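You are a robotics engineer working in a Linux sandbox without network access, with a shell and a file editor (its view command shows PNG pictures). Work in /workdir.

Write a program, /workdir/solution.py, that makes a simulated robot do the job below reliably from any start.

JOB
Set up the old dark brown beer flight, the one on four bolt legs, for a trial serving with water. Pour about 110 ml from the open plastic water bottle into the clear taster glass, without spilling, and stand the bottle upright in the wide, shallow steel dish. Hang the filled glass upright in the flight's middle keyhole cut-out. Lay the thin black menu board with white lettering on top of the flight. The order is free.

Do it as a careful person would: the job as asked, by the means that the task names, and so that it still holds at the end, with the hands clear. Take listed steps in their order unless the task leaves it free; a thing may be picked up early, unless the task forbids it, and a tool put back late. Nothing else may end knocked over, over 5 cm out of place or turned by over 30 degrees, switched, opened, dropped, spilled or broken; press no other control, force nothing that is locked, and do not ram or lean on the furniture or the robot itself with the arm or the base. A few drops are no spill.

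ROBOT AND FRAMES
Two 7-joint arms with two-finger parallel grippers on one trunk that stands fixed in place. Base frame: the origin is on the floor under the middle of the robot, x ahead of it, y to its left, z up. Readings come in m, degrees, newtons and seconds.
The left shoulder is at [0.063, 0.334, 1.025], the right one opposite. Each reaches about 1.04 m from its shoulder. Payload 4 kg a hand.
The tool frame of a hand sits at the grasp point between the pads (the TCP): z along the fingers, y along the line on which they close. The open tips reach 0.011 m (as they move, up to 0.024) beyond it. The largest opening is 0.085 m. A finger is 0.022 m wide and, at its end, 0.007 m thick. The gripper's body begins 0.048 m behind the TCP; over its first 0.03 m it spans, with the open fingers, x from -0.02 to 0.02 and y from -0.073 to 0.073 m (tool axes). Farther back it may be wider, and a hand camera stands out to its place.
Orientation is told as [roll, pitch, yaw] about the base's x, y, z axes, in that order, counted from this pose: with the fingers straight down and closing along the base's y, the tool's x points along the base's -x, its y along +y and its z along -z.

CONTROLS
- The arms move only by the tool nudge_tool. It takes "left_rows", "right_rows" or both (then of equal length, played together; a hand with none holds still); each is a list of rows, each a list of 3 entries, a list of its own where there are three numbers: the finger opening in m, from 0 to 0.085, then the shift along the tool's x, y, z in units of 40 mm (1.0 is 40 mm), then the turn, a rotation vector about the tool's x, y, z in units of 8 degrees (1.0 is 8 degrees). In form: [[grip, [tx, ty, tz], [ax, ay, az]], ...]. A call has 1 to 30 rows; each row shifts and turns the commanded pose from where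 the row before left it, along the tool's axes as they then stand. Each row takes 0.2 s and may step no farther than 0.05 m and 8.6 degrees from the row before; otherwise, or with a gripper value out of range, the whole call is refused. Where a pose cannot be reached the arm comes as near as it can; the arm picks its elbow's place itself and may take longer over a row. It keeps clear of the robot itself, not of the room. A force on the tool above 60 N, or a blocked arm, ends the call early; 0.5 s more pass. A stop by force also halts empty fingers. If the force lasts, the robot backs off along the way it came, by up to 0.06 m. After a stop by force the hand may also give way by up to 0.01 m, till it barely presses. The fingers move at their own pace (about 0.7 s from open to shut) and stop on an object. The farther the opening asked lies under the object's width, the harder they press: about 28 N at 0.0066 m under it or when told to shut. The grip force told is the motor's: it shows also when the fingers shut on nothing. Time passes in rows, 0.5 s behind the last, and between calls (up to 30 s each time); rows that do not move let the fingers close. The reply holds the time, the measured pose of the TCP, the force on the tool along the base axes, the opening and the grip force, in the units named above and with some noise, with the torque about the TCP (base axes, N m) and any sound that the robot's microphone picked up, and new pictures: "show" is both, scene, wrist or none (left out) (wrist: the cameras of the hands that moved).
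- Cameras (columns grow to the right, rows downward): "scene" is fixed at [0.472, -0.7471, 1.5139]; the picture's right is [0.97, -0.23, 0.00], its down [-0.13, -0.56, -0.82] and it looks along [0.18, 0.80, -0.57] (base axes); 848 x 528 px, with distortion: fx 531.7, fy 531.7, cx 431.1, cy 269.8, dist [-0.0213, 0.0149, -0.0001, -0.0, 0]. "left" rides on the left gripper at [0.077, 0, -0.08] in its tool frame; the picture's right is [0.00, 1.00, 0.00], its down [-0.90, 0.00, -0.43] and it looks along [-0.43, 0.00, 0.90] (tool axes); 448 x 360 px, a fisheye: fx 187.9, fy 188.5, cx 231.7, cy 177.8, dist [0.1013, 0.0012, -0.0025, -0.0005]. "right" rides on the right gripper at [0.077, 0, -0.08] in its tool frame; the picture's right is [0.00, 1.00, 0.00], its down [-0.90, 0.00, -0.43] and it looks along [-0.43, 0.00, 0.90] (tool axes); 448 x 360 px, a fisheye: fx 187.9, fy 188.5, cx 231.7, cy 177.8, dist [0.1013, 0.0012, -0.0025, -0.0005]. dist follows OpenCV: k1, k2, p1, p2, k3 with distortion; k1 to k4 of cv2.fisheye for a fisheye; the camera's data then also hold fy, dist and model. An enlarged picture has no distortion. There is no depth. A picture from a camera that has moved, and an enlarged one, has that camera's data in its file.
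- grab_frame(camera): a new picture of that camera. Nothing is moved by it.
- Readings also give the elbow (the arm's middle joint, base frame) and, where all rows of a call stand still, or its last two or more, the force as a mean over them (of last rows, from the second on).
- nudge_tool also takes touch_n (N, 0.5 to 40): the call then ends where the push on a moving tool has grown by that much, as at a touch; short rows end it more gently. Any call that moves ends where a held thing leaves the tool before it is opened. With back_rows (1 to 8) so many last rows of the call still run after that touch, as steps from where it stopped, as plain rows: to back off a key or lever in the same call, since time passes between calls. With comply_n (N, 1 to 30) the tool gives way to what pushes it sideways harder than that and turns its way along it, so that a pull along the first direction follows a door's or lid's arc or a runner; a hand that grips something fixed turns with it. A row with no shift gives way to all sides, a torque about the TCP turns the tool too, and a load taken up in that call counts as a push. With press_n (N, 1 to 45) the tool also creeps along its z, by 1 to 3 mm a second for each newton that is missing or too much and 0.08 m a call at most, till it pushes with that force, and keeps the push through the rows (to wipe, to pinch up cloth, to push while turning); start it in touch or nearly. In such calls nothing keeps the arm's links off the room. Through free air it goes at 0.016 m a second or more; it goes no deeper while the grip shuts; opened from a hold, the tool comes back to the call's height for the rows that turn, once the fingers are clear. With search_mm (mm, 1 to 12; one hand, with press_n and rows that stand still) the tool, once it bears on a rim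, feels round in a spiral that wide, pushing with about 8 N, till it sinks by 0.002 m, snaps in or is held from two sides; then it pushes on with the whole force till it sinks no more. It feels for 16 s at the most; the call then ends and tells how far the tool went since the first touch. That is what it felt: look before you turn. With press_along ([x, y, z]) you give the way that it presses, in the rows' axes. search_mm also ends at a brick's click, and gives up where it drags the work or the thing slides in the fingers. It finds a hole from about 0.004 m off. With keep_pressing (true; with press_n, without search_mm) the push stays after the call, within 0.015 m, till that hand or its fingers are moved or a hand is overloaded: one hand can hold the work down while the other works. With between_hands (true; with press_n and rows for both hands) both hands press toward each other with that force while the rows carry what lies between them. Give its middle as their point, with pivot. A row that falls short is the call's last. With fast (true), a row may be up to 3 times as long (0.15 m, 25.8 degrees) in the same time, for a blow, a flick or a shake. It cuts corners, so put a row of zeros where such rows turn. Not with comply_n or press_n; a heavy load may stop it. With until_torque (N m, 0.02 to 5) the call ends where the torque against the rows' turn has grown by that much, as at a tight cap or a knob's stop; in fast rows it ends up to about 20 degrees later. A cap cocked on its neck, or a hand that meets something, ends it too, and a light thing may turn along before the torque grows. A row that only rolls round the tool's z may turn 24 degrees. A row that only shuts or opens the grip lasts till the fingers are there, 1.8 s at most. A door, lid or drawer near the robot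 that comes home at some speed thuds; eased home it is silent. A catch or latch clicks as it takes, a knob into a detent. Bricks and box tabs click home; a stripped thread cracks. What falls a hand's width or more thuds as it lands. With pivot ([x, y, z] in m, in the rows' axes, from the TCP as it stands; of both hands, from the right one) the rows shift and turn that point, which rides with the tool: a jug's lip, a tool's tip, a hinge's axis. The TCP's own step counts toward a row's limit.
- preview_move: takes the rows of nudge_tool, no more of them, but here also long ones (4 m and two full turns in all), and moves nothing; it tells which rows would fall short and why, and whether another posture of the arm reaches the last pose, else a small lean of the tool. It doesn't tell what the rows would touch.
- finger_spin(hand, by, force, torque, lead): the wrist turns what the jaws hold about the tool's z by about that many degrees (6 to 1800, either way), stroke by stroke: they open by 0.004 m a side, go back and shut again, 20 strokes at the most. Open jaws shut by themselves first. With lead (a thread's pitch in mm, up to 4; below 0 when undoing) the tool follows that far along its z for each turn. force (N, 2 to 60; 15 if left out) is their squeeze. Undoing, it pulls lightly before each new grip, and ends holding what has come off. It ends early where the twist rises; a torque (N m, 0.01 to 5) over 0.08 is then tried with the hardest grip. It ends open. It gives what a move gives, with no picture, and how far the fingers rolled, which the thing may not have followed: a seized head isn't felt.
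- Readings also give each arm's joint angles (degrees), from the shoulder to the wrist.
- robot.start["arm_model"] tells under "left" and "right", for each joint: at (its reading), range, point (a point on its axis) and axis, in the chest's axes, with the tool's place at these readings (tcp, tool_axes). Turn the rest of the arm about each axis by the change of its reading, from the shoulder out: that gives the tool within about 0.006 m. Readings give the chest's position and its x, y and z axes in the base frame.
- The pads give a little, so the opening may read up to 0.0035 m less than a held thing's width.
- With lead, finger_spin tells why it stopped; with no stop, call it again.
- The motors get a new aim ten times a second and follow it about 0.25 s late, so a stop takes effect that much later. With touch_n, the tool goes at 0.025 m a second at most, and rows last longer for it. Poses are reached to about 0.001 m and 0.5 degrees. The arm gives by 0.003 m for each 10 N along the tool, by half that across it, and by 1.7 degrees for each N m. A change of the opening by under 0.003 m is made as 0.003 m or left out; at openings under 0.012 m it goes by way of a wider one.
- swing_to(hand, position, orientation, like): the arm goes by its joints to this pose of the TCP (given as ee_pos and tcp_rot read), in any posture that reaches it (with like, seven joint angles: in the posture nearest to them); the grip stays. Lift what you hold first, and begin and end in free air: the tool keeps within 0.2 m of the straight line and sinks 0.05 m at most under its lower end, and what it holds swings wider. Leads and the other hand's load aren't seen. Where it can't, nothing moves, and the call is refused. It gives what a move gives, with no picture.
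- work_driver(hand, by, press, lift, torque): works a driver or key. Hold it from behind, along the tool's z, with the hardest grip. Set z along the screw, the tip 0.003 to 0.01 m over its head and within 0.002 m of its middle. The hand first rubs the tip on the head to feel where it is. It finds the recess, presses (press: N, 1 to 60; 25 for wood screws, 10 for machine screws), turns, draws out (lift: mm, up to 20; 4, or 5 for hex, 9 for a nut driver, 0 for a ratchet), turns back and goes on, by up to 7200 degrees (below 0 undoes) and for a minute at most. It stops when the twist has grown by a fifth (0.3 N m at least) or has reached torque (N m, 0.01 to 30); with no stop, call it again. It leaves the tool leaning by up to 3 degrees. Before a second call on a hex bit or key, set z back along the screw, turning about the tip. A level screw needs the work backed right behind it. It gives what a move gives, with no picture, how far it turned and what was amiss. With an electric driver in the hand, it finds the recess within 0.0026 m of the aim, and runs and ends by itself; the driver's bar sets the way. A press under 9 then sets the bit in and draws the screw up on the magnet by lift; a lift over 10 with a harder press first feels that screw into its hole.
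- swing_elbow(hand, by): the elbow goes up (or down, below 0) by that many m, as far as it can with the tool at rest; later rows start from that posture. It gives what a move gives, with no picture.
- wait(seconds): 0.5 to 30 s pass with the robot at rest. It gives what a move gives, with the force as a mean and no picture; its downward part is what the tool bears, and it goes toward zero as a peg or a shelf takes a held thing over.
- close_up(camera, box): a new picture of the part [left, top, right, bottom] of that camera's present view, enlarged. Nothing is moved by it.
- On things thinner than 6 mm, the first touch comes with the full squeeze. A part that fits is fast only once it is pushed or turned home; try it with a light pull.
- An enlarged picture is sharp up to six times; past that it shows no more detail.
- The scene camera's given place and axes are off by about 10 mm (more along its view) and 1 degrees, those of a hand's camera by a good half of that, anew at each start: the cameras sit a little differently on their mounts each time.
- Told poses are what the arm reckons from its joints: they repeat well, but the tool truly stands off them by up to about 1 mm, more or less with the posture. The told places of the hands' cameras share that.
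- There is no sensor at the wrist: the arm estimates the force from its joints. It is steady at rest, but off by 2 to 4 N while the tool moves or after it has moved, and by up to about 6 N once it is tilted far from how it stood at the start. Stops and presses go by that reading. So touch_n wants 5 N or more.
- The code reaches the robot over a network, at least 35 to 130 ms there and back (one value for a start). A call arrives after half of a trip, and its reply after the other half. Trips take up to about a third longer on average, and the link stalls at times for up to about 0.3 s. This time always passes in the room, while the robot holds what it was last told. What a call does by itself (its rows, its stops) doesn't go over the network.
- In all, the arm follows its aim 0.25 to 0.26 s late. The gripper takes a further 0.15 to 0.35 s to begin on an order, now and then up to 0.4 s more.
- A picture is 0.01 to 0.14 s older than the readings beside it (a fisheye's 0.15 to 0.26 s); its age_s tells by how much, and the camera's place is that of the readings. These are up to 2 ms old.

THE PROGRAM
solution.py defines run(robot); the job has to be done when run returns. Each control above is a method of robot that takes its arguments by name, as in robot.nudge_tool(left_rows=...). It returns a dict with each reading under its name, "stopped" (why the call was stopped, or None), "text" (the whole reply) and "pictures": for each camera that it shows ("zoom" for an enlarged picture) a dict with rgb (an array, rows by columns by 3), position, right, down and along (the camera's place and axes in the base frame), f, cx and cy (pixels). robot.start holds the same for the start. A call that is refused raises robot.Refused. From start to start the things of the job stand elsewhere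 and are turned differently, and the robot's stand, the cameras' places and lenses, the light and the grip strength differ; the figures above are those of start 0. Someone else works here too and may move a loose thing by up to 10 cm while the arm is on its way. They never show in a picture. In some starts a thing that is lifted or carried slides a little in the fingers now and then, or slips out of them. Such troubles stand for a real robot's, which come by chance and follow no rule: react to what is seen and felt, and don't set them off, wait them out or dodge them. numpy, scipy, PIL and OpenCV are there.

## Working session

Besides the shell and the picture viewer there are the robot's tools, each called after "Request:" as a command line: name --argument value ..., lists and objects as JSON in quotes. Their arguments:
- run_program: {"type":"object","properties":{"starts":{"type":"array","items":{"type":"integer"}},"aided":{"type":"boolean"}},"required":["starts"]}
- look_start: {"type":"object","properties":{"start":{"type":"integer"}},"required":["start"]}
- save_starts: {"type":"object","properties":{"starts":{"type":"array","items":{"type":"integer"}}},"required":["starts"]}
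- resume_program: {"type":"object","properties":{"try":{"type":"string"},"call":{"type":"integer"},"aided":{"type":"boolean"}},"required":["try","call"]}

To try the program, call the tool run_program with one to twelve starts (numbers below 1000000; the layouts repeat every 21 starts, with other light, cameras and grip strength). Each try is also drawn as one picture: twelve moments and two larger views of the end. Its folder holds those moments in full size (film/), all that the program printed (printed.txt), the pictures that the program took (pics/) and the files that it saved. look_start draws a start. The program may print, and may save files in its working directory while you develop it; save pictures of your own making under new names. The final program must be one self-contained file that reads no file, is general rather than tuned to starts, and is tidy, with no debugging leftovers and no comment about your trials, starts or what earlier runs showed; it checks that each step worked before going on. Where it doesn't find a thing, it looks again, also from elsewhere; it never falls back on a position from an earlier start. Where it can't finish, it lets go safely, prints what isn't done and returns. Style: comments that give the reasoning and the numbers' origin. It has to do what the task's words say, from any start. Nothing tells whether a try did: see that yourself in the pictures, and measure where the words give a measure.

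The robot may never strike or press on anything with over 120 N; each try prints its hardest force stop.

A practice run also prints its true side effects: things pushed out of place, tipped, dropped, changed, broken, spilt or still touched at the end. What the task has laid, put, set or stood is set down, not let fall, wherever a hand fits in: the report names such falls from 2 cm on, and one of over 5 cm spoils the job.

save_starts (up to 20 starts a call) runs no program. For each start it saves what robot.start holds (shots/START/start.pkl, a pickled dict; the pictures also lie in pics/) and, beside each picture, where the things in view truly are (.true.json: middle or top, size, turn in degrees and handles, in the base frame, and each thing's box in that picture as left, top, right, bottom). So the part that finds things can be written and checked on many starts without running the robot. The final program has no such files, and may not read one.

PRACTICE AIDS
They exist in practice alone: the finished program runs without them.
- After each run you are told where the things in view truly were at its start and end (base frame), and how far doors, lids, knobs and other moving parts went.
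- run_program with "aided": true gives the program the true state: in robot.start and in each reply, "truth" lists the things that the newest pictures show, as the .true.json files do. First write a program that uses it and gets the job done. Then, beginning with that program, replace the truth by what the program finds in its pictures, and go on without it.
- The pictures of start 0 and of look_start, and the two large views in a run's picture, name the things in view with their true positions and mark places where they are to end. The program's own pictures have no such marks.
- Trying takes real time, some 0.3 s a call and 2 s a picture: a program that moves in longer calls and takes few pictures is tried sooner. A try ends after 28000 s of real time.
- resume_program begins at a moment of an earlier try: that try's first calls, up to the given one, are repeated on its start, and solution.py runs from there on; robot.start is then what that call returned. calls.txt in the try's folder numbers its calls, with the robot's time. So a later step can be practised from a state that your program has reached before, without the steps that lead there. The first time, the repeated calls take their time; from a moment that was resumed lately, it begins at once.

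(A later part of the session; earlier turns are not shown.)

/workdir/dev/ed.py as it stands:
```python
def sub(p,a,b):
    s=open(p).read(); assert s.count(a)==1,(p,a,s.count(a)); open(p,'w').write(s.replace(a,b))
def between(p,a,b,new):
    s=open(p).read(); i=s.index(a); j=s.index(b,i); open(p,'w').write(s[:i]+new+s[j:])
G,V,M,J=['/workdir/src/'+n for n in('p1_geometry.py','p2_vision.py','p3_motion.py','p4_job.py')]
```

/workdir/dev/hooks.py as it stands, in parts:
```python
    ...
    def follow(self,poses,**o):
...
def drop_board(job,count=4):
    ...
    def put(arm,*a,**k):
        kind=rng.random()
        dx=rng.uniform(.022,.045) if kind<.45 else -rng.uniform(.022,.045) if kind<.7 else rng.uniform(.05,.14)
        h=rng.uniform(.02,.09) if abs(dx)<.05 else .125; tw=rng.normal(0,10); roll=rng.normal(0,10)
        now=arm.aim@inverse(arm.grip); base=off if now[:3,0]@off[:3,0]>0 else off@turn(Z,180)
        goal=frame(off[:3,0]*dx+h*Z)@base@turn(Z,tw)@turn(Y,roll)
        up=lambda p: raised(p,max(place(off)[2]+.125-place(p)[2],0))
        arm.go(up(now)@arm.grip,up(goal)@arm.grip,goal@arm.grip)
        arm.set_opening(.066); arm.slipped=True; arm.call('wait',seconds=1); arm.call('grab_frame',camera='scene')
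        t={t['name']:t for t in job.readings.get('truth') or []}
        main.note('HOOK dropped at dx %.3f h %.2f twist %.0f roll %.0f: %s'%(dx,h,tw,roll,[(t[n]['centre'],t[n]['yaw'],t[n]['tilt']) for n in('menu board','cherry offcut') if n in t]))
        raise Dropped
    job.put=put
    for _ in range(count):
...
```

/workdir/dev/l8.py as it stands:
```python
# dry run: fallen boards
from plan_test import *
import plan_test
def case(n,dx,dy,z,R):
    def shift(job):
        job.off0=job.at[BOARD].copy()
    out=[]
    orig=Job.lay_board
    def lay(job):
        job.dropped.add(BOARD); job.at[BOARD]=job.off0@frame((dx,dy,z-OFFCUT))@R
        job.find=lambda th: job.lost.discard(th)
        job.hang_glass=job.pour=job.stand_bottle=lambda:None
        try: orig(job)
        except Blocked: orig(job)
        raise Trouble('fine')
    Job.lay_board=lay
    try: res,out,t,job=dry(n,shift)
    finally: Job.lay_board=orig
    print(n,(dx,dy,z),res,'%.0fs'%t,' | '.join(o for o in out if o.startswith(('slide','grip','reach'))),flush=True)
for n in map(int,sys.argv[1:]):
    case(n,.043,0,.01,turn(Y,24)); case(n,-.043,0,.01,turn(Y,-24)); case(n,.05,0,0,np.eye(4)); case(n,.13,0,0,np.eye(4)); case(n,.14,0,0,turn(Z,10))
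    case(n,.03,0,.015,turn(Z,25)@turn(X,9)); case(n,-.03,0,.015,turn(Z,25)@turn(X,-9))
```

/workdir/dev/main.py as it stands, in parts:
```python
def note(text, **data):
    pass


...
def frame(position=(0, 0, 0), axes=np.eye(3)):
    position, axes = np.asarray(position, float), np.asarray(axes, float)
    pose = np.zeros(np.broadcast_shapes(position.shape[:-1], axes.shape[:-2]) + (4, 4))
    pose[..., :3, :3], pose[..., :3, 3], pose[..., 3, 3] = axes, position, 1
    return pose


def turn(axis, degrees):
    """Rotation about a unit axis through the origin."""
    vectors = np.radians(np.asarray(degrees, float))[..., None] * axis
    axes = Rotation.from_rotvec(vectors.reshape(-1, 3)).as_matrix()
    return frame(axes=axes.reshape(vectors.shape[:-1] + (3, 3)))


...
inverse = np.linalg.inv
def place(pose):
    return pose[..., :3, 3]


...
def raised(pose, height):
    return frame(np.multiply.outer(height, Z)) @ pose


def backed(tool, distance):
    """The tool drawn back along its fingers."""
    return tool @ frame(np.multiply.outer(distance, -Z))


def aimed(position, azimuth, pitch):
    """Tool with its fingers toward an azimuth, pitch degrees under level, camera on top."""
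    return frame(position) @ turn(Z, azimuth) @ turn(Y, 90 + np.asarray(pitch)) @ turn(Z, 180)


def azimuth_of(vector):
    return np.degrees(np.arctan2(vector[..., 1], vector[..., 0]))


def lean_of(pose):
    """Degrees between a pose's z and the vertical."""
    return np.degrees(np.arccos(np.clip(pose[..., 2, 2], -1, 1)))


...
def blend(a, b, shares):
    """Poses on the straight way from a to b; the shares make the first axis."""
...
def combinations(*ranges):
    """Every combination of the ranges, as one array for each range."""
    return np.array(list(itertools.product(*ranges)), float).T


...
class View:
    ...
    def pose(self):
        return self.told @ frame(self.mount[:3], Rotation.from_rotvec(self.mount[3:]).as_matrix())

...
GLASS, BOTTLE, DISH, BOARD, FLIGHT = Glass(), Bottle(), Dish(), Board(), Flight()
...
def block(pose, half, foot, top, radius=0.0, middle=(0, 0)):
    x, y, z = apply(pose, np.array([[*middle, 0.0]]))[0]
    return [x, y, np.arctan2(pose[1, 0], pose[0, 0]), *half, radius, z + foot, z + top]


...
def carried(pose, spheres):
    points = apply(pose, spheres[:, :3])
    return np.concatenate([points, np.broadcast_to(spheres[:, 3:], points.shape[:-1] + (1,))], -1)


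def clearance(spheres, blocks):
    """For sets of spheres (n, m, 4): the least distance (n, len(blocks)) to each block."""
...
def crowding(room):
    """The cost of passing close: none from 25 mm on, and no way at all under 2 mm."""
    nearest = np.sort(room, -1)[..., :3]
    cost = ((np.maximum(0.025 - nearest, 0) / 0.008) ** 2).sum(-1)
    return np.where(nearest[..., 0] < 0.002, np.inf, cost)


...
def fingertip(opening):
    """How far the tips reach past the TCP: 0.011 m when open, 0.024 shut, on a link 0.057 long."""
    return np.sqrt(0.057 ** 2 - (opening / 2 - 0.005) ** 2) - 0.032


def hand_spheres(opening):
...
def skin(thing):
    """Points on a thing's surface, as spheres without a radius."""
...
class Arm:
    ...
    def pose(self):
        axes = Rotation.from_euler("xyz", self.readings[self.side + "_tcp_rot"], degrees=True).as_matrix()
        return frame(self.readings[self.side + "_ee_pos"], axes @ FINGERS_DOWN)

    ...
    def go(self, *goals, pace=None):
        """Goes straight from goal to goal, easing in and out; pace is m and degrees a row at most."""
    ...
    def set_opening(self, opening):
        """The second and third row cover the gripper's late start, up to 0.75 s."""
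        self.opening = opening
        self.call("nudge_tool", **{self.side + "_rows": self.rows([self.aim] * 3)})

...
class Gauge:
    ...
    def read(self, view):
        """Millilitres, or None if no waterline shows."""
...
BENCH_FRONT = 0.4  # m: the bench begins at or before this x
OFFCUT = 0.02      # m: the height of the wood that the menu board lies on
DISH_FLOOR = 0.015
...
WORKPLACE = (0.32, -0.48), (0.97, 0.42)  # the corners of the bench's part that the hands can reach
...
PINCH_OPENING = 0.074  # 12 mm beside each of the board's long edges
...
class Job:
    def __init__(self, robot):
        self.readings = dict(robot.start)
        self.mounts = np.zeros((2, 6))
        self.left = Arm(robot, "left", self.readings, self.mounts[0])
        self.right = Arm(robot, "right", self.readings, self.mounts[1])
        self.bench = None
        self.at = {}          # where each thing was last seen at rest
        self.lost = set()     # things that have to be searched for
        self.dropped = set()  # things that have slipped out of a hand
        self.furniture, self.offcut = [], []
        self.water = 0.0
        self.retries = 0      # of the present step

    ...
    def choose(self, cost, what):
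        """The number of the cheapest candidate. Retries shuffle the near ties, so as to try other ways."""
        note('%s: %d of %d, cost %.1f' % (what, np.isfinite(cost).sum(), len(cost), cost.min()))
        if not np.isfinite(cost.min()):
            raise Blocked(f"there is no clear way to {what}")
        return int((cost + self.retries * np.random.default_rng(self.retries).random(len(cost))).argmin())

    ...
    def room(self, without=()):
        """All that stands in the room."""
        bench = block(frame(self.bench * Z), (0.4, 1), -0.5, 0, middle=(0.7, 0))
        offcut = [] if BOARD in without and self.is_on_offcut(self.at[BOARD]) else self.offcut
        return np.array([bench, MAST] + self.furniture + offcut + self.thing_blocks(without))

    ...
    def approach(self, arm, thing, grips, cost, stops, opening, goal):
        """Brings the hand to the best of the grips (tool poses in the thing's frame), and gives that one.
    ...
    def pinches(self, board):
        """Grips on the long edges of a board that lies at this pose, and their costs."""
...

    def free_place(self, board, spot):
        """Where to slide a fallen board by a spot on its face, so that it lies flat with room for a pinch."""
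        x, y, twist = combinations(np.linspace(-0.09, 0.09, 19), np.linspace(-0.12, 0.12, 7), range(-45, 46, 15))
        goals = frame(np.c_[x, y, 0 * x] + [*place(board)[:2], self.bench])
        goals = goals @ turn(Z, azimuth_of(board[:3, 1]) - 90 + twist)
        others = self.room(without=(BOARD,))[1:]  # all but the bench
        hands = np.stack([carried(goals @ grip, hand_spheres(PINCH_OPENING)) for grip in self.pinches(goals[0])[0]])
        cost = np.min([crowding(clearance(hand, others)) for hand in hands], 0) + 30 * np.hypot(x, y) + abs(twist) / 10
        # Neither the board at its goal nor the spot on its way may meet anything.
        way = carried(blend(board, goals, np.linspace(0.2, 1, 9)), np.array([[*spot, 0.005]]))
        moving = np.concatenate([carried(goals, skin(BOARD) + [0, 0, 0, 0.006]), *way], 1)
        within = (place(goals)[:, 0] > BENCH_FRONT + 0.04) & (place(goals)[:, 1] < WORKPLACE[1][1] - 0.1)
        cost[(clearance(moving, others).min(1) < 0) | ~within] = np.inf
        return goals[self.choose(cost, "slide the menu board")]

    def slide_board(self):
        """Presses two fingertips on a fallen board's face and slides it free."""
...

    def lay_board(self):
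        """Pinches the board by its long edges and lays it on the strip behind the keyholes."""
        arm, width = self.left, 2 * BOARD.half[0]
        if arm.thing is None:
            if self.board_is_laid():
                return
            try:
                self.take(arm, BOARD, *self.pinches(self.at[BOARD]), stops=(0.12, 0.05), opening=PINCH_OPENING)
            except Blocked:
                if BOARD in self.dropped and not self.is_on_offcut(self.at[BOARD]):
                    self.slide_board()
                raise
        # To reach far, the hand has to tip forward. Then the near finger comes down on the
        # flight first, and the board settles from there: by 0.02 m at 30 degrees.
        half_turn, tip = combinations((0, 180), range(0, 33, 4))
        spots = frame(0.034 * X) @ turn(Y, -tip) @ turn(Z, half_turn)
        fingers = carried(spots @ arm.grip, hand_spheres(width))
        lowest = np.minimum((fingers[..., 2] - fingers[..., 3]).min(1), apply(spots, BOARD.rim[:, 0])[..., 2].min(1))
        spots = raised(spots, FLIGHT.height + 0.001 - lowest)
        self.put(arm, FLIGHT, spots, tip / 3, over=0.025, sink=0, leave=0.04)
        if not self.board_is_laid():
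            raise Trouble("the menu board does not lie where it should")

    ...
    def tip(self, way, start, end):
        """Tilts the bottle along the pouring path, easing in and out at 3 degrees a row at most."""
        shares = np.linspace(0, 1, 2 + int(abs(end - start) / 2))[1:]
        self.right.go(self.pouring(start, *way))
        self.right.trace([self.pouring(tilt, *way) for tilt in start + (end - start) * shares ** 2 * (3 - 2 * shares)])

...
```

```bash
cd /workdir/dev; cat > lb.sh <<'E'
#!/bin/bash
for d in "$@"; do echo "== $d"; grep -E "HOOK|detect menu board|slid|Trouble|width|reach the|again menu" /workdir/runs/$d/log.txt | grep -v "grip check" | sed -E 's/ +/ /g; s/menu board//; s/Trouble while trying to lay/T/; s/ pos \[[^]]*\]//' | awk '!/detect/ || !/\/ 0.00/' | cut -c1-190 | uniq -f2; done
E
chmod +x lb.sh; ./lb.sh 037_start1 | head -30; ./lb.sh 037_start3 | head -90
```

```text
== 037_start1
c28 47.5 [4] detect  at 0.878: 1.72 / 1.43 err [ 1.4 -0.4 -1.6] tilt 0
c29 81.1 reach the : 18 of 24, cost 2.7
c33 90.7 [6] detect  at 0.878: 2.28 / 1.94 err [ 0.5 0.4 -1.6] tilt 0
c33 90.7 again  2.28 moved 1.2 lift 0.0
c36 93.2 [7] detect  at 0.878: 2.17 / 1.74 err [ 0.5 1.4 -1.6] tilt 0
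c36 93.2 again  2.17 moved 1.0 lift 0.0
c38 96.8 width 0.0500 force 43.0
c43 106.4 HOOK dropped at dx 0.136 h 0.12 twist 2 roll -0: [([0.754, 0.224, 0.861], -61.0, 180), ([0.6, 0.23, 0.87], -90.0, 0)]
c57 124.3 [8] detect  at 0.858: 2.07 / 1.63 err [ 2.4 -1.4 -1.6] tilt 180
c57 124.3 reach the : 0 of 24, cost inf
c57 124.3 slide the : 38 of 931, cost 6.2
c57 124.3 slide from [0.756 0.223 0.858] lean 0 to [0.676 0.303 0.858] az 29
c57 124.3 reach the : 0 of 16, cost inf
c57 124.3 T: there is no clear way to reach the .
c57 124.3 reach the : 0 of 24, cost inf
c57 124.3 slide the : 38 of 931, cost 6.2
c57 124.3 slide from [0.756 0.223 0.858] lean 0 to [0.676 0.303 0.858] az 29
c57 124.3 reach the : 0 of 16, cost inf
c57 124.3 T: there is no clear way to reach the .
c57 124.3 reach the : 0 of 24, cost inf
c57 124.3 slide the : 38 of 931, cost 6.2
c57 124.3 slide from [0.756 0.223 0.858] lean 0 to [0.676 0.303 0.858] az 29
c57 124.3 reach the : 0 of 16, cost inf
c57 124.3 T: there is no clear way to reach the .
c57 124.3 reach the : 0 of 24, cost inf
c57 124.3 slide the : 38 of 931, cost 6.2
c57 124.3 slide from [0.756 0.223 0.858] lean 0 to [0.676 0.303 0.858] az 29
c57 124.3 reach the : 0 of 16, cost inf
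c57 124.3 T: there is no clear way to reach the .
== 037_start3
c28 46.2 [4] detect  at 0.881: 1.88 / 1.36 err [0. 0.4 0.8] tilt 0
c29 79.6 reach the : 20 of 24, cost 0.6
c33 89.2 [6] detect  at 0.881: 2.37 / 1.95 err [-0.4 0.4 0.8] tilt 0
c33 89.2 again  2.37 moved 0.4 lift 0.0
c36 91.5 [7] detect  at 0.881: 2.32 / 1.77 err [0.2 0. 0.8] tilt 0
c36 91.5 again  2.32 moved 0.7 lift 0.0
c38 95.1 width 0.0499 force 39.9
c43 104.1 HOOK dropped at dx -0.041 h 0.06 twist -4 roll 13: [([0.494, 0.183, 0.861], -86.0, 0), ([0.55, 0.18, 0.87], -90.0, 0)]
c59 128.6 [8] detect  at 0.861: 2.38 / 1.88 err [-0.4 0.7 0.8] tilt 0
c59 128.6 reach the : 0 of 24, cost inf
c59 128.6 slide the : 135 of 931, cost 1.2
c59 128.6 slide from [0.494 0.184 0.861] lean 0 to [0.454 0.184 0.861] az 4
c59 128.6 reach the : 6 of 16, cost 6.0
c63 139.4 [9] detect  at 0.861: 2.47 / 1.91 err [0. 0.3 0.8] tilt 0
c63 139.4 again  2.47 moved 0.6 lift 0.0
c66 141.7 [10] detect  at 0.861: 2.44 / 1.79 err [0.4 0.9 0.8] tilt 0
c66 141.7 again  2.44 moved 0.7 lift 0.0
c68 150.2 slid: None at [0.4577 0.1819 0.8612] force [6.7, 0.2, 10.8]
c69 151.5 T: there is no clear way to reach the .
c86 187.2 [11] detect  at 0.861: 2.46 / 1.96 err [-0.5 0.7 0.8] tilt 0
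c86 187.2 reach the : 22 of 24, cost 8.3
c90 205.8 [12] detect  at 0.861: 2.37 / 1.88 err [-0.6 1.2 0.8] tilt 0
c90 205.8 again  2.37 moved 0.5 lift 0.0
c93 208.3 [13] detect  at 0.861: 2.30 / 1.75 err [-0.2 0.2 0.8] tilt 0
c93 208.3 again  2.30 moved 1.1 lift 0.0
c95 212.3 width 0.0499 force 38.5
c100 221.7 HOOK dropped at dx -0.027 h 0.07 twist 1 roll 5: [([0.507, 0.184, 0.871], -90.0, 24), ([0.55, 0.18, 0.87], -90.0, 0)]
c116 246.3 [14] detect  at 0.871: 2.16 / 1.59 err [-0.6 -0.4 0.7] tilt 24
c116 246.3 reach the : 0 of 24, cost inf
c116 246.3 slide the : 122 of 931, cost 1.8
c116 246.3 slide from [0.507 0.184 0.871] lean 24 to [0.447 0.184 0.861] az -0
c116 246.3 reach the : 0 of 16, cost inf
c116 246.3 T: there is no clear way to reach the .
c116 246.3 reach the : 0 of 24, cost inf
c116 246.3 slide the : 122 of 931, cost 1.8
c116 246.3 slide from [0.507 0.184 0.871] lean 24 to [0.447 0.184 0.861] az -0
c116 246.3 reach the : 0 of 16, cost inf
c116 246.3 T: there is no clear way to reach the .
c116 246.3 reach the : 0 of 24, cost inf
c116 246.3 slide the : 122 of 931, cost 1.8
c116 246.3 slide from [0.507 0.184 0.871] lean 24 to [0.447 0.184 0.861] az -0
c116 246.3 reach the : 0 of 16, cost inf
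c116 246.3 T: there is no clear way to reach the .
c116 246.3 reach the : 0 of 24, cost inf
c116 246.3 slide the : 122 of 931, cost 1.8
c116 246.3 slide from [0.507 0.184 0.871] lean 24 to [0.447 0.104 0.861] az -0
c116 246.3 reach the : 1 of 16, cost 6.0
c120 257.1 [15] detect  at 0.871: 2.19 / 1.60 err [ 0. -0. 0.7] tilt 24
c120 257.1 again  2.19 moved 0.7 lift 0.0
c123 259.4 [16] detect  at 0.871: 2.14 / 1.55 err [ 0.4 -0. 0.7] tilt 24
c123 259.4 again  2.14 moved 0.4 lift 0.0
c125 267.9 slid: None at [0.4498 0.1049 0.8581] force [2.9, 2.1, 8.3]
c126 269.2 T: there is no clear way to reach the .
c159 310.4 [20] detect  at 0.870: 2.04 / 1.71 err [ 0.2 1. -0.3] tilt 24
c161 343.8 reach the : 0 of 24, cost inf
c161 343.8 slide the : 121 of 931, cost 1.8
c161 343.8 slide from [0.508 0.184 0.87 ] lean 24 to [0.448 0.144 0.86 ] az -0
c161 343.8 reach the : 5 of 16, cost 5.9
c165 351.5 [22] detect  at 0.870: 2.28 / 1.78 err [ 0.6 0.4 -0.3] tilt 24
c165 351.5 again  2.28 moved 0.7 lift 0.0
c168 353.9 [23] detect  at 0.870: 2.09 / 0.48 err [ 0.6 0.8 -0.3] tilt 24
c168 353.9 again  2.09 moved 0.4 lift 0.0
c170 362.3 slid: None at [0.4519 0.1453 0.8581] force [4.8, 1.5, 8.7]
c171 363.4 T: there is no clear way to reach the .
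c186 392.4 [24] detect  at 0.870: 2.24 / 1.93 err [ 0. 0.6 -0.3] tilt 24
c186 392.4 reach the : 0 of 24, cost inf
c186 392.4 slide the : 121 of 931, cost 1.8
c186 392.4 slide from [0.508 0.184 0.87 ] lean 24 to [0.448 0.224 0.86 ] az 0
c186 392.4 reach the : 0 of 16, cost inf
c186 392.4 T: there is no clear way to reach the .
c186 392.4 reach the : 0 of 24, cost inf
c186 392.4 slide the : 121 of 931, cost 1.8
c186 392.4 slide from [0.508 0.184 0.87 ] lean 24 to [0.448 0.184 0.86 ] az 15
c186 392.4 reach the : 2 of 16, cost 5.8
c190 406.1 [25] detect  at 0.870: 2.31 / 1.84 err [ 0.4 0. -0.3] tilt 24
c190 406.1 again  2.31 moved 0.7 lift 0.0
c193 408.6 [26] detect  at 0.870: 2.27 / 0.48 err [ 0.4 0. -0.3] tilt 24
c193 408.6 again  2.27 moved 0.0 lift 0.0
c195 417.0 slid: None at [0.4521 0.1834 0.858 ] force [4.7, -0.7, 8.7]
c196 418.4 T: there is no clear way to reach the .
c211 450.2 [27] detect  at 0.870: 2.15 / 1.56 err [ 0.1 0.2 -0.3] tilt 24
c211 450.2 reach the : 0 of 24, cost inf
c211 450.2 slide the : 121 of 931, cost 1.8
c211 450.2 slide from [0.508 0.183 0.87 ] lean 24 to [0.448 0.263 0.86 ] az -0
c211 450.2 reach the : 2 of 16, cost 6.1
c215 463.8 [28] detect  at 0.870: 2.31 / 1.85 err [ 0.7 0.2 -0.3] tilt 24
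c215 463.8 again  2.31 moved 0.6 lift 0.0
c218 466.1 [29] detect  at 0.870: 2.32 / 0.45 err [ 0.7 0.2 -0.3] tilt 24
c218 466.1 again  2.32 moved 0.0 lift 0.0
```

```bash
cd /workdir/dev; sed -i 's/|again menu//' lb.sh; ./lb.sh 037_start8 | grep -v "detect.*0.8[0-9][0-9]: 2.[0-9]* / [0-9.]* err \[ *-\?0\.[0-9]* *-\?[01]\.[0-9]* " | head -75
```

```text
== 037_start8
c28 46.5 [4] detect  at 0.880: 1.49 / 1.27 err [ 0. -0.4 -0.4] tilt 0
c29 79.8 reach the : 18 of 24, cost 2.8
c36 90.9 [7] detect  at 0.880: 1.91 / 1.43 err [ 0.1 -0.3 -0.4] tilt 0
c38 94.4 width 0.0499 force 22.9
c43 102.5 HOOK dropped at dx 0.032 h 0.09 twist -3 roll -8: [([0.645, 0.221, 0.861], -90.0, 0), ([0.6, 0.23, 0.87], -90.0, 0)]
c59 126.3 [8] detect  at 0.870: 1.36 / 1.23 err [-0.4 0.6 9.6] tilt 0
c59 126.3 reach the : 0 of 24, cost inf
c59 126.3 slide the : 49 of 931, cost 3.6
c59 126.3 slide from [0.644 0.222 0.87 ] lean 24 to [0.654 0.102 0.86 ] az 0
c59 126.3 reach the : 0 of 16, cost inf
c59 126.3 T: there is no clear way to reach the .
c59 126.3 reach the : 0 of 24, cost inf
c59 126.3 slide the : 49 of 931, cost 3.6
c59 126.3 slide from [0.644 0.222 0.87 ] lean 24 to [0.654 0.102 0.86 ] az 0
c59 126.3 reach the : 0 of 16, cost inf
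c59 126.3 T: there is no clear way to reach the .
c59 126.3 reach the : 0 of 24, cost inf
c59 126.3 slide the : 49 of 931, cost 3.6
c59 126.3 slide from [0.644 0.222 0.87 ] lean 24 to [0.654 0.102 0.86 ] az 0
c59 126.3 reach the : 0 of 16, cost inf
c59 126.3 T: there is no clear way to reach the .
c59 126.3 reach the : 0 of 24, cost inf
c59 126.3 slide the : 49 of 931, cost 3.6
c59 126.3 slide from [0.644 0.222 0.87 ] lean 24 to [0.654 0.102 0.86 ] az 0
c59 126.3 reach the : 0 of 16, cost inf
c59 126.3 T: there is no clear way to reach the .
c91 171.5 [12] detect  at 0.866: 1.50 / 1.04 err [ 0.1 -1.2 5.7] tilt 0
c93 204.9 reach the : 0 of 24, cost inf
c93 204.9 slide the : 33 of 931, cost 3.6
c93 204.9 slide from [0.645 0.22 0.866] lean 17 to [0.655 0.1 0.86 ] az -0
c93 204.9 reach the : 2 of 16, cost 7.9
c97 212.0 [14] detect  at 0.866: 1.19 / 1.00 err [ 0.8 -1.2 5.7] tilt 0
c100 214.4 [15] detect  at 0.866: 0.87 / 0.67 err [1.2 0.7 5.7] tilt 0
c102 223.6 slid: None at [0.6584 0.1004 0.8607] force [0.6, 4.6, 12.1]
c103 224.7 T: the left arm stopped: stopped in row 4 (left hand): the held thing left the tool; the commanded pose is now the measured one.
c120 254.8 [16] detect  at 0.860: 1.64 / 1.21 err [-1.8 -0.2 -0. ] tilt 0
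c120 254.8 reach the : 4 of 24, cost 20.2
c124 267.5 [17] detect  at 0.860: 1.95 / 1.44 err [-0.5 0.7 -0. ] tilt 0
c127 269.8 [18] detect  at 0.860: 1.55 / 1.36 err [-0.5 0.3 -0. ] tilt 0
c129 273.9 width 0.0499 force 22.7
c134 284.2 HOOK dropped at dx -0.041 h 0.06 twist -1 roll -5: [([0.557, 0.228, 0.871], -90.0, 24), ([0.6, 0.23, 0.87], -90.0, 0)]
c150 308.3 [19] detect  at 0.870: 1.73 / 1.43 err [-1.1 0. -0.1] tilt 24
c150 308.3 reach the : 0 of 24, cost inf
c150 308.3 slide the : 147 of 931, cost 1.8
c150 308.3 slide from [0.556 0.228 0.87 ] lean 24 to [0.496 0.228 0.86 ] az 0
c150 308.3 reach the : 1 of 16, cost 17.7
c154 317.5 [20] detect  at 0.870: 1.87 / 1.38 err [ 0. -0.5 -0.1] tilt 24
c157 320.0 [21] detect  at 0.870: 1.89 / 1.37 err [ 0.2 -0.3 -0.1] tilt 24
c159 328.4 slid: None at [0.5004 0.2269 0.8581] force [8.1, 1.1, 7.5]
c160 329.8 T: there is no clear way to reach the .
c175 356.6 [22] detect  at 0.870: 1.66 / 1.37 err [-0.7 -1.6 -0.1] tilt 24
c175 356.6 reach the : 0 of 24, cost inf
c175 356.6 slide the : 146 of 931, cost 1.8
c175 356.6 slide from [0.557 0.226 0.87 ] lean 24 to [0.497 0.226 0.86 ] az 0
c175 356.6 reach the : 4 of 16, cost 9.2
c179 368.8 [23] detect  at 0.870: 1.79 / 1.31 err [-0.1 0.8 -0.1] tilt 24
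c182 371.1 [24] detect  at 0.870: 1.63 / 1.16 err [-0.5 0.8 -0.1] tilt 24
c184 379.4 slid: None at [0.501 0.2264 0.8579] force [6.6, 1.9, 8.6]
c185 380.5 T: there is no clear way to reach the .
c200 407.0 [25] detect  at 0.870: 1.66 / 1.32 err [-0.9 -0.2 -0.1] tilt 24
c200 407.0 reach the : 0 of 24, cost inf
c200 407.0 slide the : 146 of 931, cost 1.8
c200 407.0 slide from [0.556 0.228 0.87 ] lean 24 to [0.496 0.228 0.86 ] az 0
c200 407.0 reach the : 1 of 16, cost 17.8
c204 418.3 [26] detect  at 0.870: 1.85 / 1.44 err [ 0.2 -0.7 -0.1] tilt 24
c207 420.8 [27] detect  at 0.870: 1.91 / 1.39 err [ 0.6 -0.7 -0.1] tilt 24
c209 429.3 slid: None at [0.5015 0.2265 0.8584] force [7.2, 1.8, 8.6]
c210 430.6 T: there is no clear way to reach the .
c225 459.0 [28] detect  at 0.870: 1.66 / 1.40 err [-0.5 -1.6 -0.1] tilt 24
c225 459.0 reach the : 0 of 24, cost inf
c225 459.0 slide the : 146 of 931, cost 1.8
c225 459.0 slide from [0.557 0.226 0.87 ] lean 24 to [0.487 0.186 0.86 ] az 0
c225 459.0 reach the : 4 of 16, cost 7.3
c229 469.7 [29] detect  at 0.870: 1.76 / 0.30 err [-0.1 0.4 -0.1] tilt 24
```

```bash
cd /workdir/dev; cat > e83.py <<'E'
from ed import *
between(J,'''    def free_place(self''','''    def lay_board(self):''','''    def free_place(self, board):
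        """Where to slide a fallen board, so that it lies flat with room for a pinch."""
        x, y, twist = combinations(np.linspace(-0.09, 0.09, 19), np.linspace(-0.12, 0.12, 7), range(-45, 46, 15))
        goals = frame(np.c_[x, y, 0 * x] + [*place(board)[:2], self.bench])
        goals = goals @ turn(Z, azimuth_of(board[:3, 1]) - 90 + twist)
        others = self.room(without=(BOARD,))[1:]  # all but the bench
        hands = [carried(goals @ grip, hand_spheres(PINCH_OPENING)) for grip in self.pinches(goals[0])[0]]
        cost = np.min([crowding(clearance(hand, others)) for hand in hands], 0) + 30 * np.hypot(x, y) + abs(twist) / 10
        # It has to stay on the bench, and its lower half must not cross the offcut.
        lower = np.r_[np.clip(-10 * board[2, :2], -1, 1) * BOARD.half / 2, 0, 0.005]
        way = carried(blend(board, goals, np.linspace(0.3, 1, 8)), lower[None])
        moving = np.concatenate([carried(goals, skin(BOARD) + [0, 0, 0, 0.006]), *way], 1)
        on_bench = (place(goals)[:, 0] > BENCH_FRONT + 0.04) & (place(goals)[:, 1] < WORKPLACE[1][1] - 0.1)
        cost[(clearance(moving, others).min(1) < 0) | ~on_bench] = np.inf
        return goals[self.choose(cost, "slide the menu board")]

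    def drag(self, spots, goal):
        """Presses two fingertips on the best of the spots, and moves them as from the board's pose to the goal.

        The spots are poses in the board's frame, with z out of the surface and y from tip to tip.
        """
        arm, board, opening = self.left, self.at[BOARD], 0.06
        spot, azimuth, pitch = combinations(range(len(spots)), (0, 180), (30, 45, 60, 80))
        spots = spots[spot.astype(int)]
        touches = spots @ aimed((0, 0, 0), azimuth, pitch) @ frame((0.009, 0, -fingertip(opening)))  # by their corners
        cost = abs(pitch - 60) / 15 + 500 * (place(board @ spots)[:, 2] - self.bench)
        touch = self.approach(arm, BOARD, touches, cost, (0.12, 0.05), opening, raised(goal, 0.005))
        shares = np.r_[np.zeros(6), np.linspace(0, 1, 24)]  # the still rows let the push build up
        stopped = arm.follow(blend(arm.aim, goal @ touch, shares), press_n=10, press_along=(-arm.aim[2, :3]).tolist())
        note('slid: %s at %s force %s' % (stopped, place(arm.pose @ inverse(touch)).round(4), self.readings['left_contact_force']))
        arm.aim = arm.pose  # the push has moved the commanded pose
        self.lost.add(BOARD)
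        arm.set_opening(PINCH_OPENING)
        arm.go(backed(arm.aim, 0.03), pace=(0.015, 4))

    def free_board(self):
        """Works a fallen board toward where it can be pinched."""
        board = self.at[BOARD]
        if abs(board[2, 0]) > 0.25 and self.offcut and self.offcut_shifts < 2:
            # It leans on the offcut's edge, and fingertips would just run down that slope. So the
            # offcut is drawn 12 mm from under it, twice at most, which leaves it well in its place.
            top = frame((*place(board)[:2], self.bench + OFFCUT)) @ turn(Z, azimuth_of(board[:3, 1]) - 90)
            uphill = np.sign(board[2, 0]) * top[:3, 0]
            spots = frame(np.outer((0.04, 0.05), uphill)) @ top
            note('slide offcut')
            self.drag(inverse(board) @ spots, frame(0.012 * uphill) @ board)
            self.offcut[0][:2] += 0.012 * uphill[:2]
            self.offcut_shifts += 1
        else:
            goal = self.free_place(board)
            note('slide from %s lean %.0f to %s az %.0f' % (place(board).round(3), lean_of(board), place(goal).round(3), azimuth_of(goal[:3, 0])))
            self.drag(frame(combinations((0, -0.015, 0.015), (0, -0.05, 0.05), (BOARD.height,)).T), goal)
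            self.at[BOARD] = goal

''')
sub(J,"                    self.slide_board()\n","                    self.free_board()\n")
sub(J,'''        self.furniture, self.offcut = [], []
''','''        self.furniture, self.offcut = [], []
        self.offcut_shifts = 0
''')
sub(M,'''    return [x, y, np.arctan2(pose[1, 0], pose[0, 0]), *half, radius, z + foot, z + top]''','''    return np.array([x, y, np.arctan2(pose[1, 0], pose[0, 0]), *half, radius, z + foot, z + top])''')
E
python3 e83.py; python3 -c "import ds"; python3 - <<'E'
s=open('/workdir/dev/l8.py').read()
s=s.replace("""        try: orig(job)
        except Blocked: orig(job)
""","""        for k in range(3):
            try: orig(job); break
            except Blocked:
                if abs(job.at[BOARD][2,0])>.25 and job.offcut_shifts: job.at[BOARD]=job.off0@frame((dx*.95,dy,-OFFCUT))
                if k==2: raise
""").replace("case(n,.14,0,0,turn(Z,10))","case(n,.154,0,0,turn(Z,29))")
open('/workdir/dev/l8.py','w').write(s)
E
python3 l8.py 1 3 12 | sed 's/the menu board//g; s/joints[^|]*//g; s/reach : 0 of 24, cost inf |//g'
python3 - <<'E'
s=open('/workdir/dev/hooks.py').read()
s=s.replace("dx=rng.uniform(.022,.045) if kind<.45 else -rng.uniform(.022,.045) if kind<.7 else rng.uniform(.05,.14)","dx=rng.uniform(.022,.04) if kind<.5 else -rng.uniform(.022,.04) if kind<.75 else rng.uniform(.05,.125)")
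s=s.replace("        raise Dropped\n","        job.offcut_shifts=0; raise Dropped\n")
open('/workdir/dev/hooks.py','w').write(s)
E
```

```text
1 (0.043, 0, 0.01) FAIL fine 4s  slide offcut | reach : 14 of 32, cost 16.4 | grip az 0 pitch 60 |  slide : 77 of 931, cost 3.6 | slide from [0.641 0.23  0.86 ] lean 0 to [0.641 0.11  0.86 ] az 0 | reach : 32 of 144, cost 6.1 | grip az 0 pitch 60 | reach : 8 of 24, cost 11.7 | grip az -90 pitch 65 
1 (-0.043, 0, 0.01) FAIL fine 3s  slide offcut | reach : 14 of 32, cost 16.2 | grip az 0 pitch 60 |  slide : 112 of 931, cost 1.9 | slide from [0.559 0.23  0.86 ] lean 0 to [0.509 0.27  0.86 ] az 0 | reach : 38 of 144, cost 7.2 | grip az 0 pitch 80 | reach : 24 of 24, cost 7.5 | grip az -90 pitch 65 
1 (0.05, 0, 0) FAIL fine 3s  slide : 54 of 931, cost 3.7 | slide from [0.65 0.23 0.86] lean 0 to [0.66 0.11 0.86] az 0 | reach : 31 of 144, cost 6.0 | grip az 0 pitch 60 | reach : 5 of 24, cost 12.5 | grip az -90 pitch 65 
1 (0.13, 0, 0) FAIL fine 3s  slide : 54 of 931, cost 4.3 | slide from [0.73 0.23 0.86] lean 0 to [0.66 0.11 0.86] az 0 | reach : 16 of 144, cost 8.7 | grip az 0 pitch 60 | reach : 5 of 24, cost 12.5 | grip az -90 pitch 65 
1 (0.154, 0, 0) FAIL fine 2s  slide : 39 of 931, cost 5.7 | slide from [0.754 0.23  0.86 ] lean 0 to [0.674 0.31  0.86 ] az 29 | reach : 4 of 144, cost 10.4 | grip az 29 pitch 45 | reach : 8 of 24, cost 11.3 | grip az -61 pitch 65 
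1 (0.03, 0, 0.015) FAIL fine 1s reach : 4 of 24, cost 7.5 | grip az -65 pitch 74 
1 (-0.03, 0, 0.015) FAIL fine 1s reach : 7 of 24, cost 10.3 | grip az -65 pitch 56 
3 (0.043, 0, 0.01) FAIL fine 4s  slide offcut | reach : 14 of 32, cost 16.2 | grip az 0 pitch 60 |  slide : 90 of 931, cost 3.6 | slide from [0.591 0.18  0.86 ] lean 0 to [0.591 0.3   0.86 ] az 0 | reach : 50 of 144, cost 6.6 | grip az 0 pitch 60 | reach : 8 of 24, cost 12.3 | grip az 90 pitch 65 
3 (-0.043, 0, 0.01) FAIL fine 3s  slide offcut | reach : 14 of 32, cost 16.2 | grip az 0 pitch 60 |  slide : 155 of 931, cost 1.5 | slide from [0.509 0.18  0.86 ] lean 0 to [0.459 0.18  0.86 ] az 0 | reach : 51 of 144, cost 6.0 | grip az 0 pitch 60 | reach : 23 of 24, cost 7.8 | grip az -90 pitch 65 
3 (0.05, 0, 0) FAIL fine 3s  slide : 69 of 931, cost 3.6 | slide from [0.6  0.18 0.86] lean 0 to [0.61 0.3  0.86] az 0 | reach : 46 of 144, cost 6.2 | grip az 0 pitch 60 | reach : 4 of 24, cost 12.3 | grip az 90 pitch 65 
3 (0.13, 0, 0) FAIL fine 2s  slide : 72 of 931, cost 3.7 | slide from [0.68 0.18 0.86] lean 0 to [0.65 0.3  0.86] az 0 | reach : 24 of 144, cost 7.2 | grip az 0 pitch 60 | reach : 1 of 24, cost 17.8 | grip az 90 pitch 78 
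3 (0.154, 0, 0) FAIL fine 2s  slide : 49 of 931, cost 5.5 | slide from [0.704 0.18  0.86 ] lean 0 to [0.644 0.3   0.86 ] az 14 | reach : 4 of 144, cost 10.5 | grip az 29 pitch 45 | reach : 1 of 24, cost 15.6 | grip az 104 pitch 78 
3 (0.03, 0, 0.015) FAIL fine 2s reach : 5 of 24, cost 7.4 | grip az -65 pitch 74 
3 (-0.03, 0, 0.015) FAIL fine 2s reach : 7 of 24, cost 10.3 | grip az -65 pitch 56 
12 (0.043, 0, 0.01) FAIL fine 4s  slide offcut | reach : 14 of 32, cost 17.2 | grip az 0 pitch 60 |  slide : 30 of 931, cost 4.6 | slide from [0.591 0.23  0.86 ] lean 0 to [0.641 0.31  0.86 ] az 15 | reach : 35 of 144, cost 6.8 | grip az 0 pitch 60 | reach : 1 of 24, cost 16.3 | grip az 105 pitch 78 
12 (-0.043, 0, 0.01) FAIL fine 3s  slide offcut | reach : 14 of 32, cost 16.9 | grip az 0 pitch 60 |  slide : 139 of 931, cost 1.5 | slide from [0.509 0.23  0.86 ] lean 0 to [0.459 0.23  0.86 ] az 0 | reach : 47 of 144, cost 7.2 | grip az 0 pitch 80 | reach : 24 of 24, cost 7.5 | grip az -90 pitch 65 
12 (0.05, 0, 0) FAIL fine 3s  slide : 20 of 931, cost 6.8 | slide from [0.6  0.23 0.86] lean 0 to [0.64 0.31 0.86] az 15 | reach : 31 of 144, cost 6.6 | grip az 0 pitch 60 | reach : 1 of 24, cost 19.5 | grip az 105 pitch 78 
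12 (0.13, 0, 0) FAIL fine 2s  slide : 20 of 931, cost 6.8 | slide from [0.68 0.23 0.86] lean 0 to [0.64 0.31 0.86] az 15 | reach : 15 of 144, cost 7.8 | grip az 0 pitch 60 | reach : 1 of 24, cost 19.6 | grip az 105 pitch 78 
12 (0.154, 0, 0) FAIL fine 2s  slide : 16 of 931, cost 5.7 | slide from [0.704 0.23  0.86 ] lean 0 to [0.624 0.31  0.86 ] az 29 | reach : 4 of 144, cost 10.6 | grip az 29 pitch 60 | reach : 9 of 24, cost 11.1 | grip az -61 pitch 65 
12 (0.03, 0, 0.015) FAIL fine 1s reach : 5 of 24, cost 7.5 | grip az -65 pitch 74 
12 (-0.03, 0, 0.015) FAIL fine 1s reach : 7 of 24, cost 10.3 | grip az -65 pitch 56 
```

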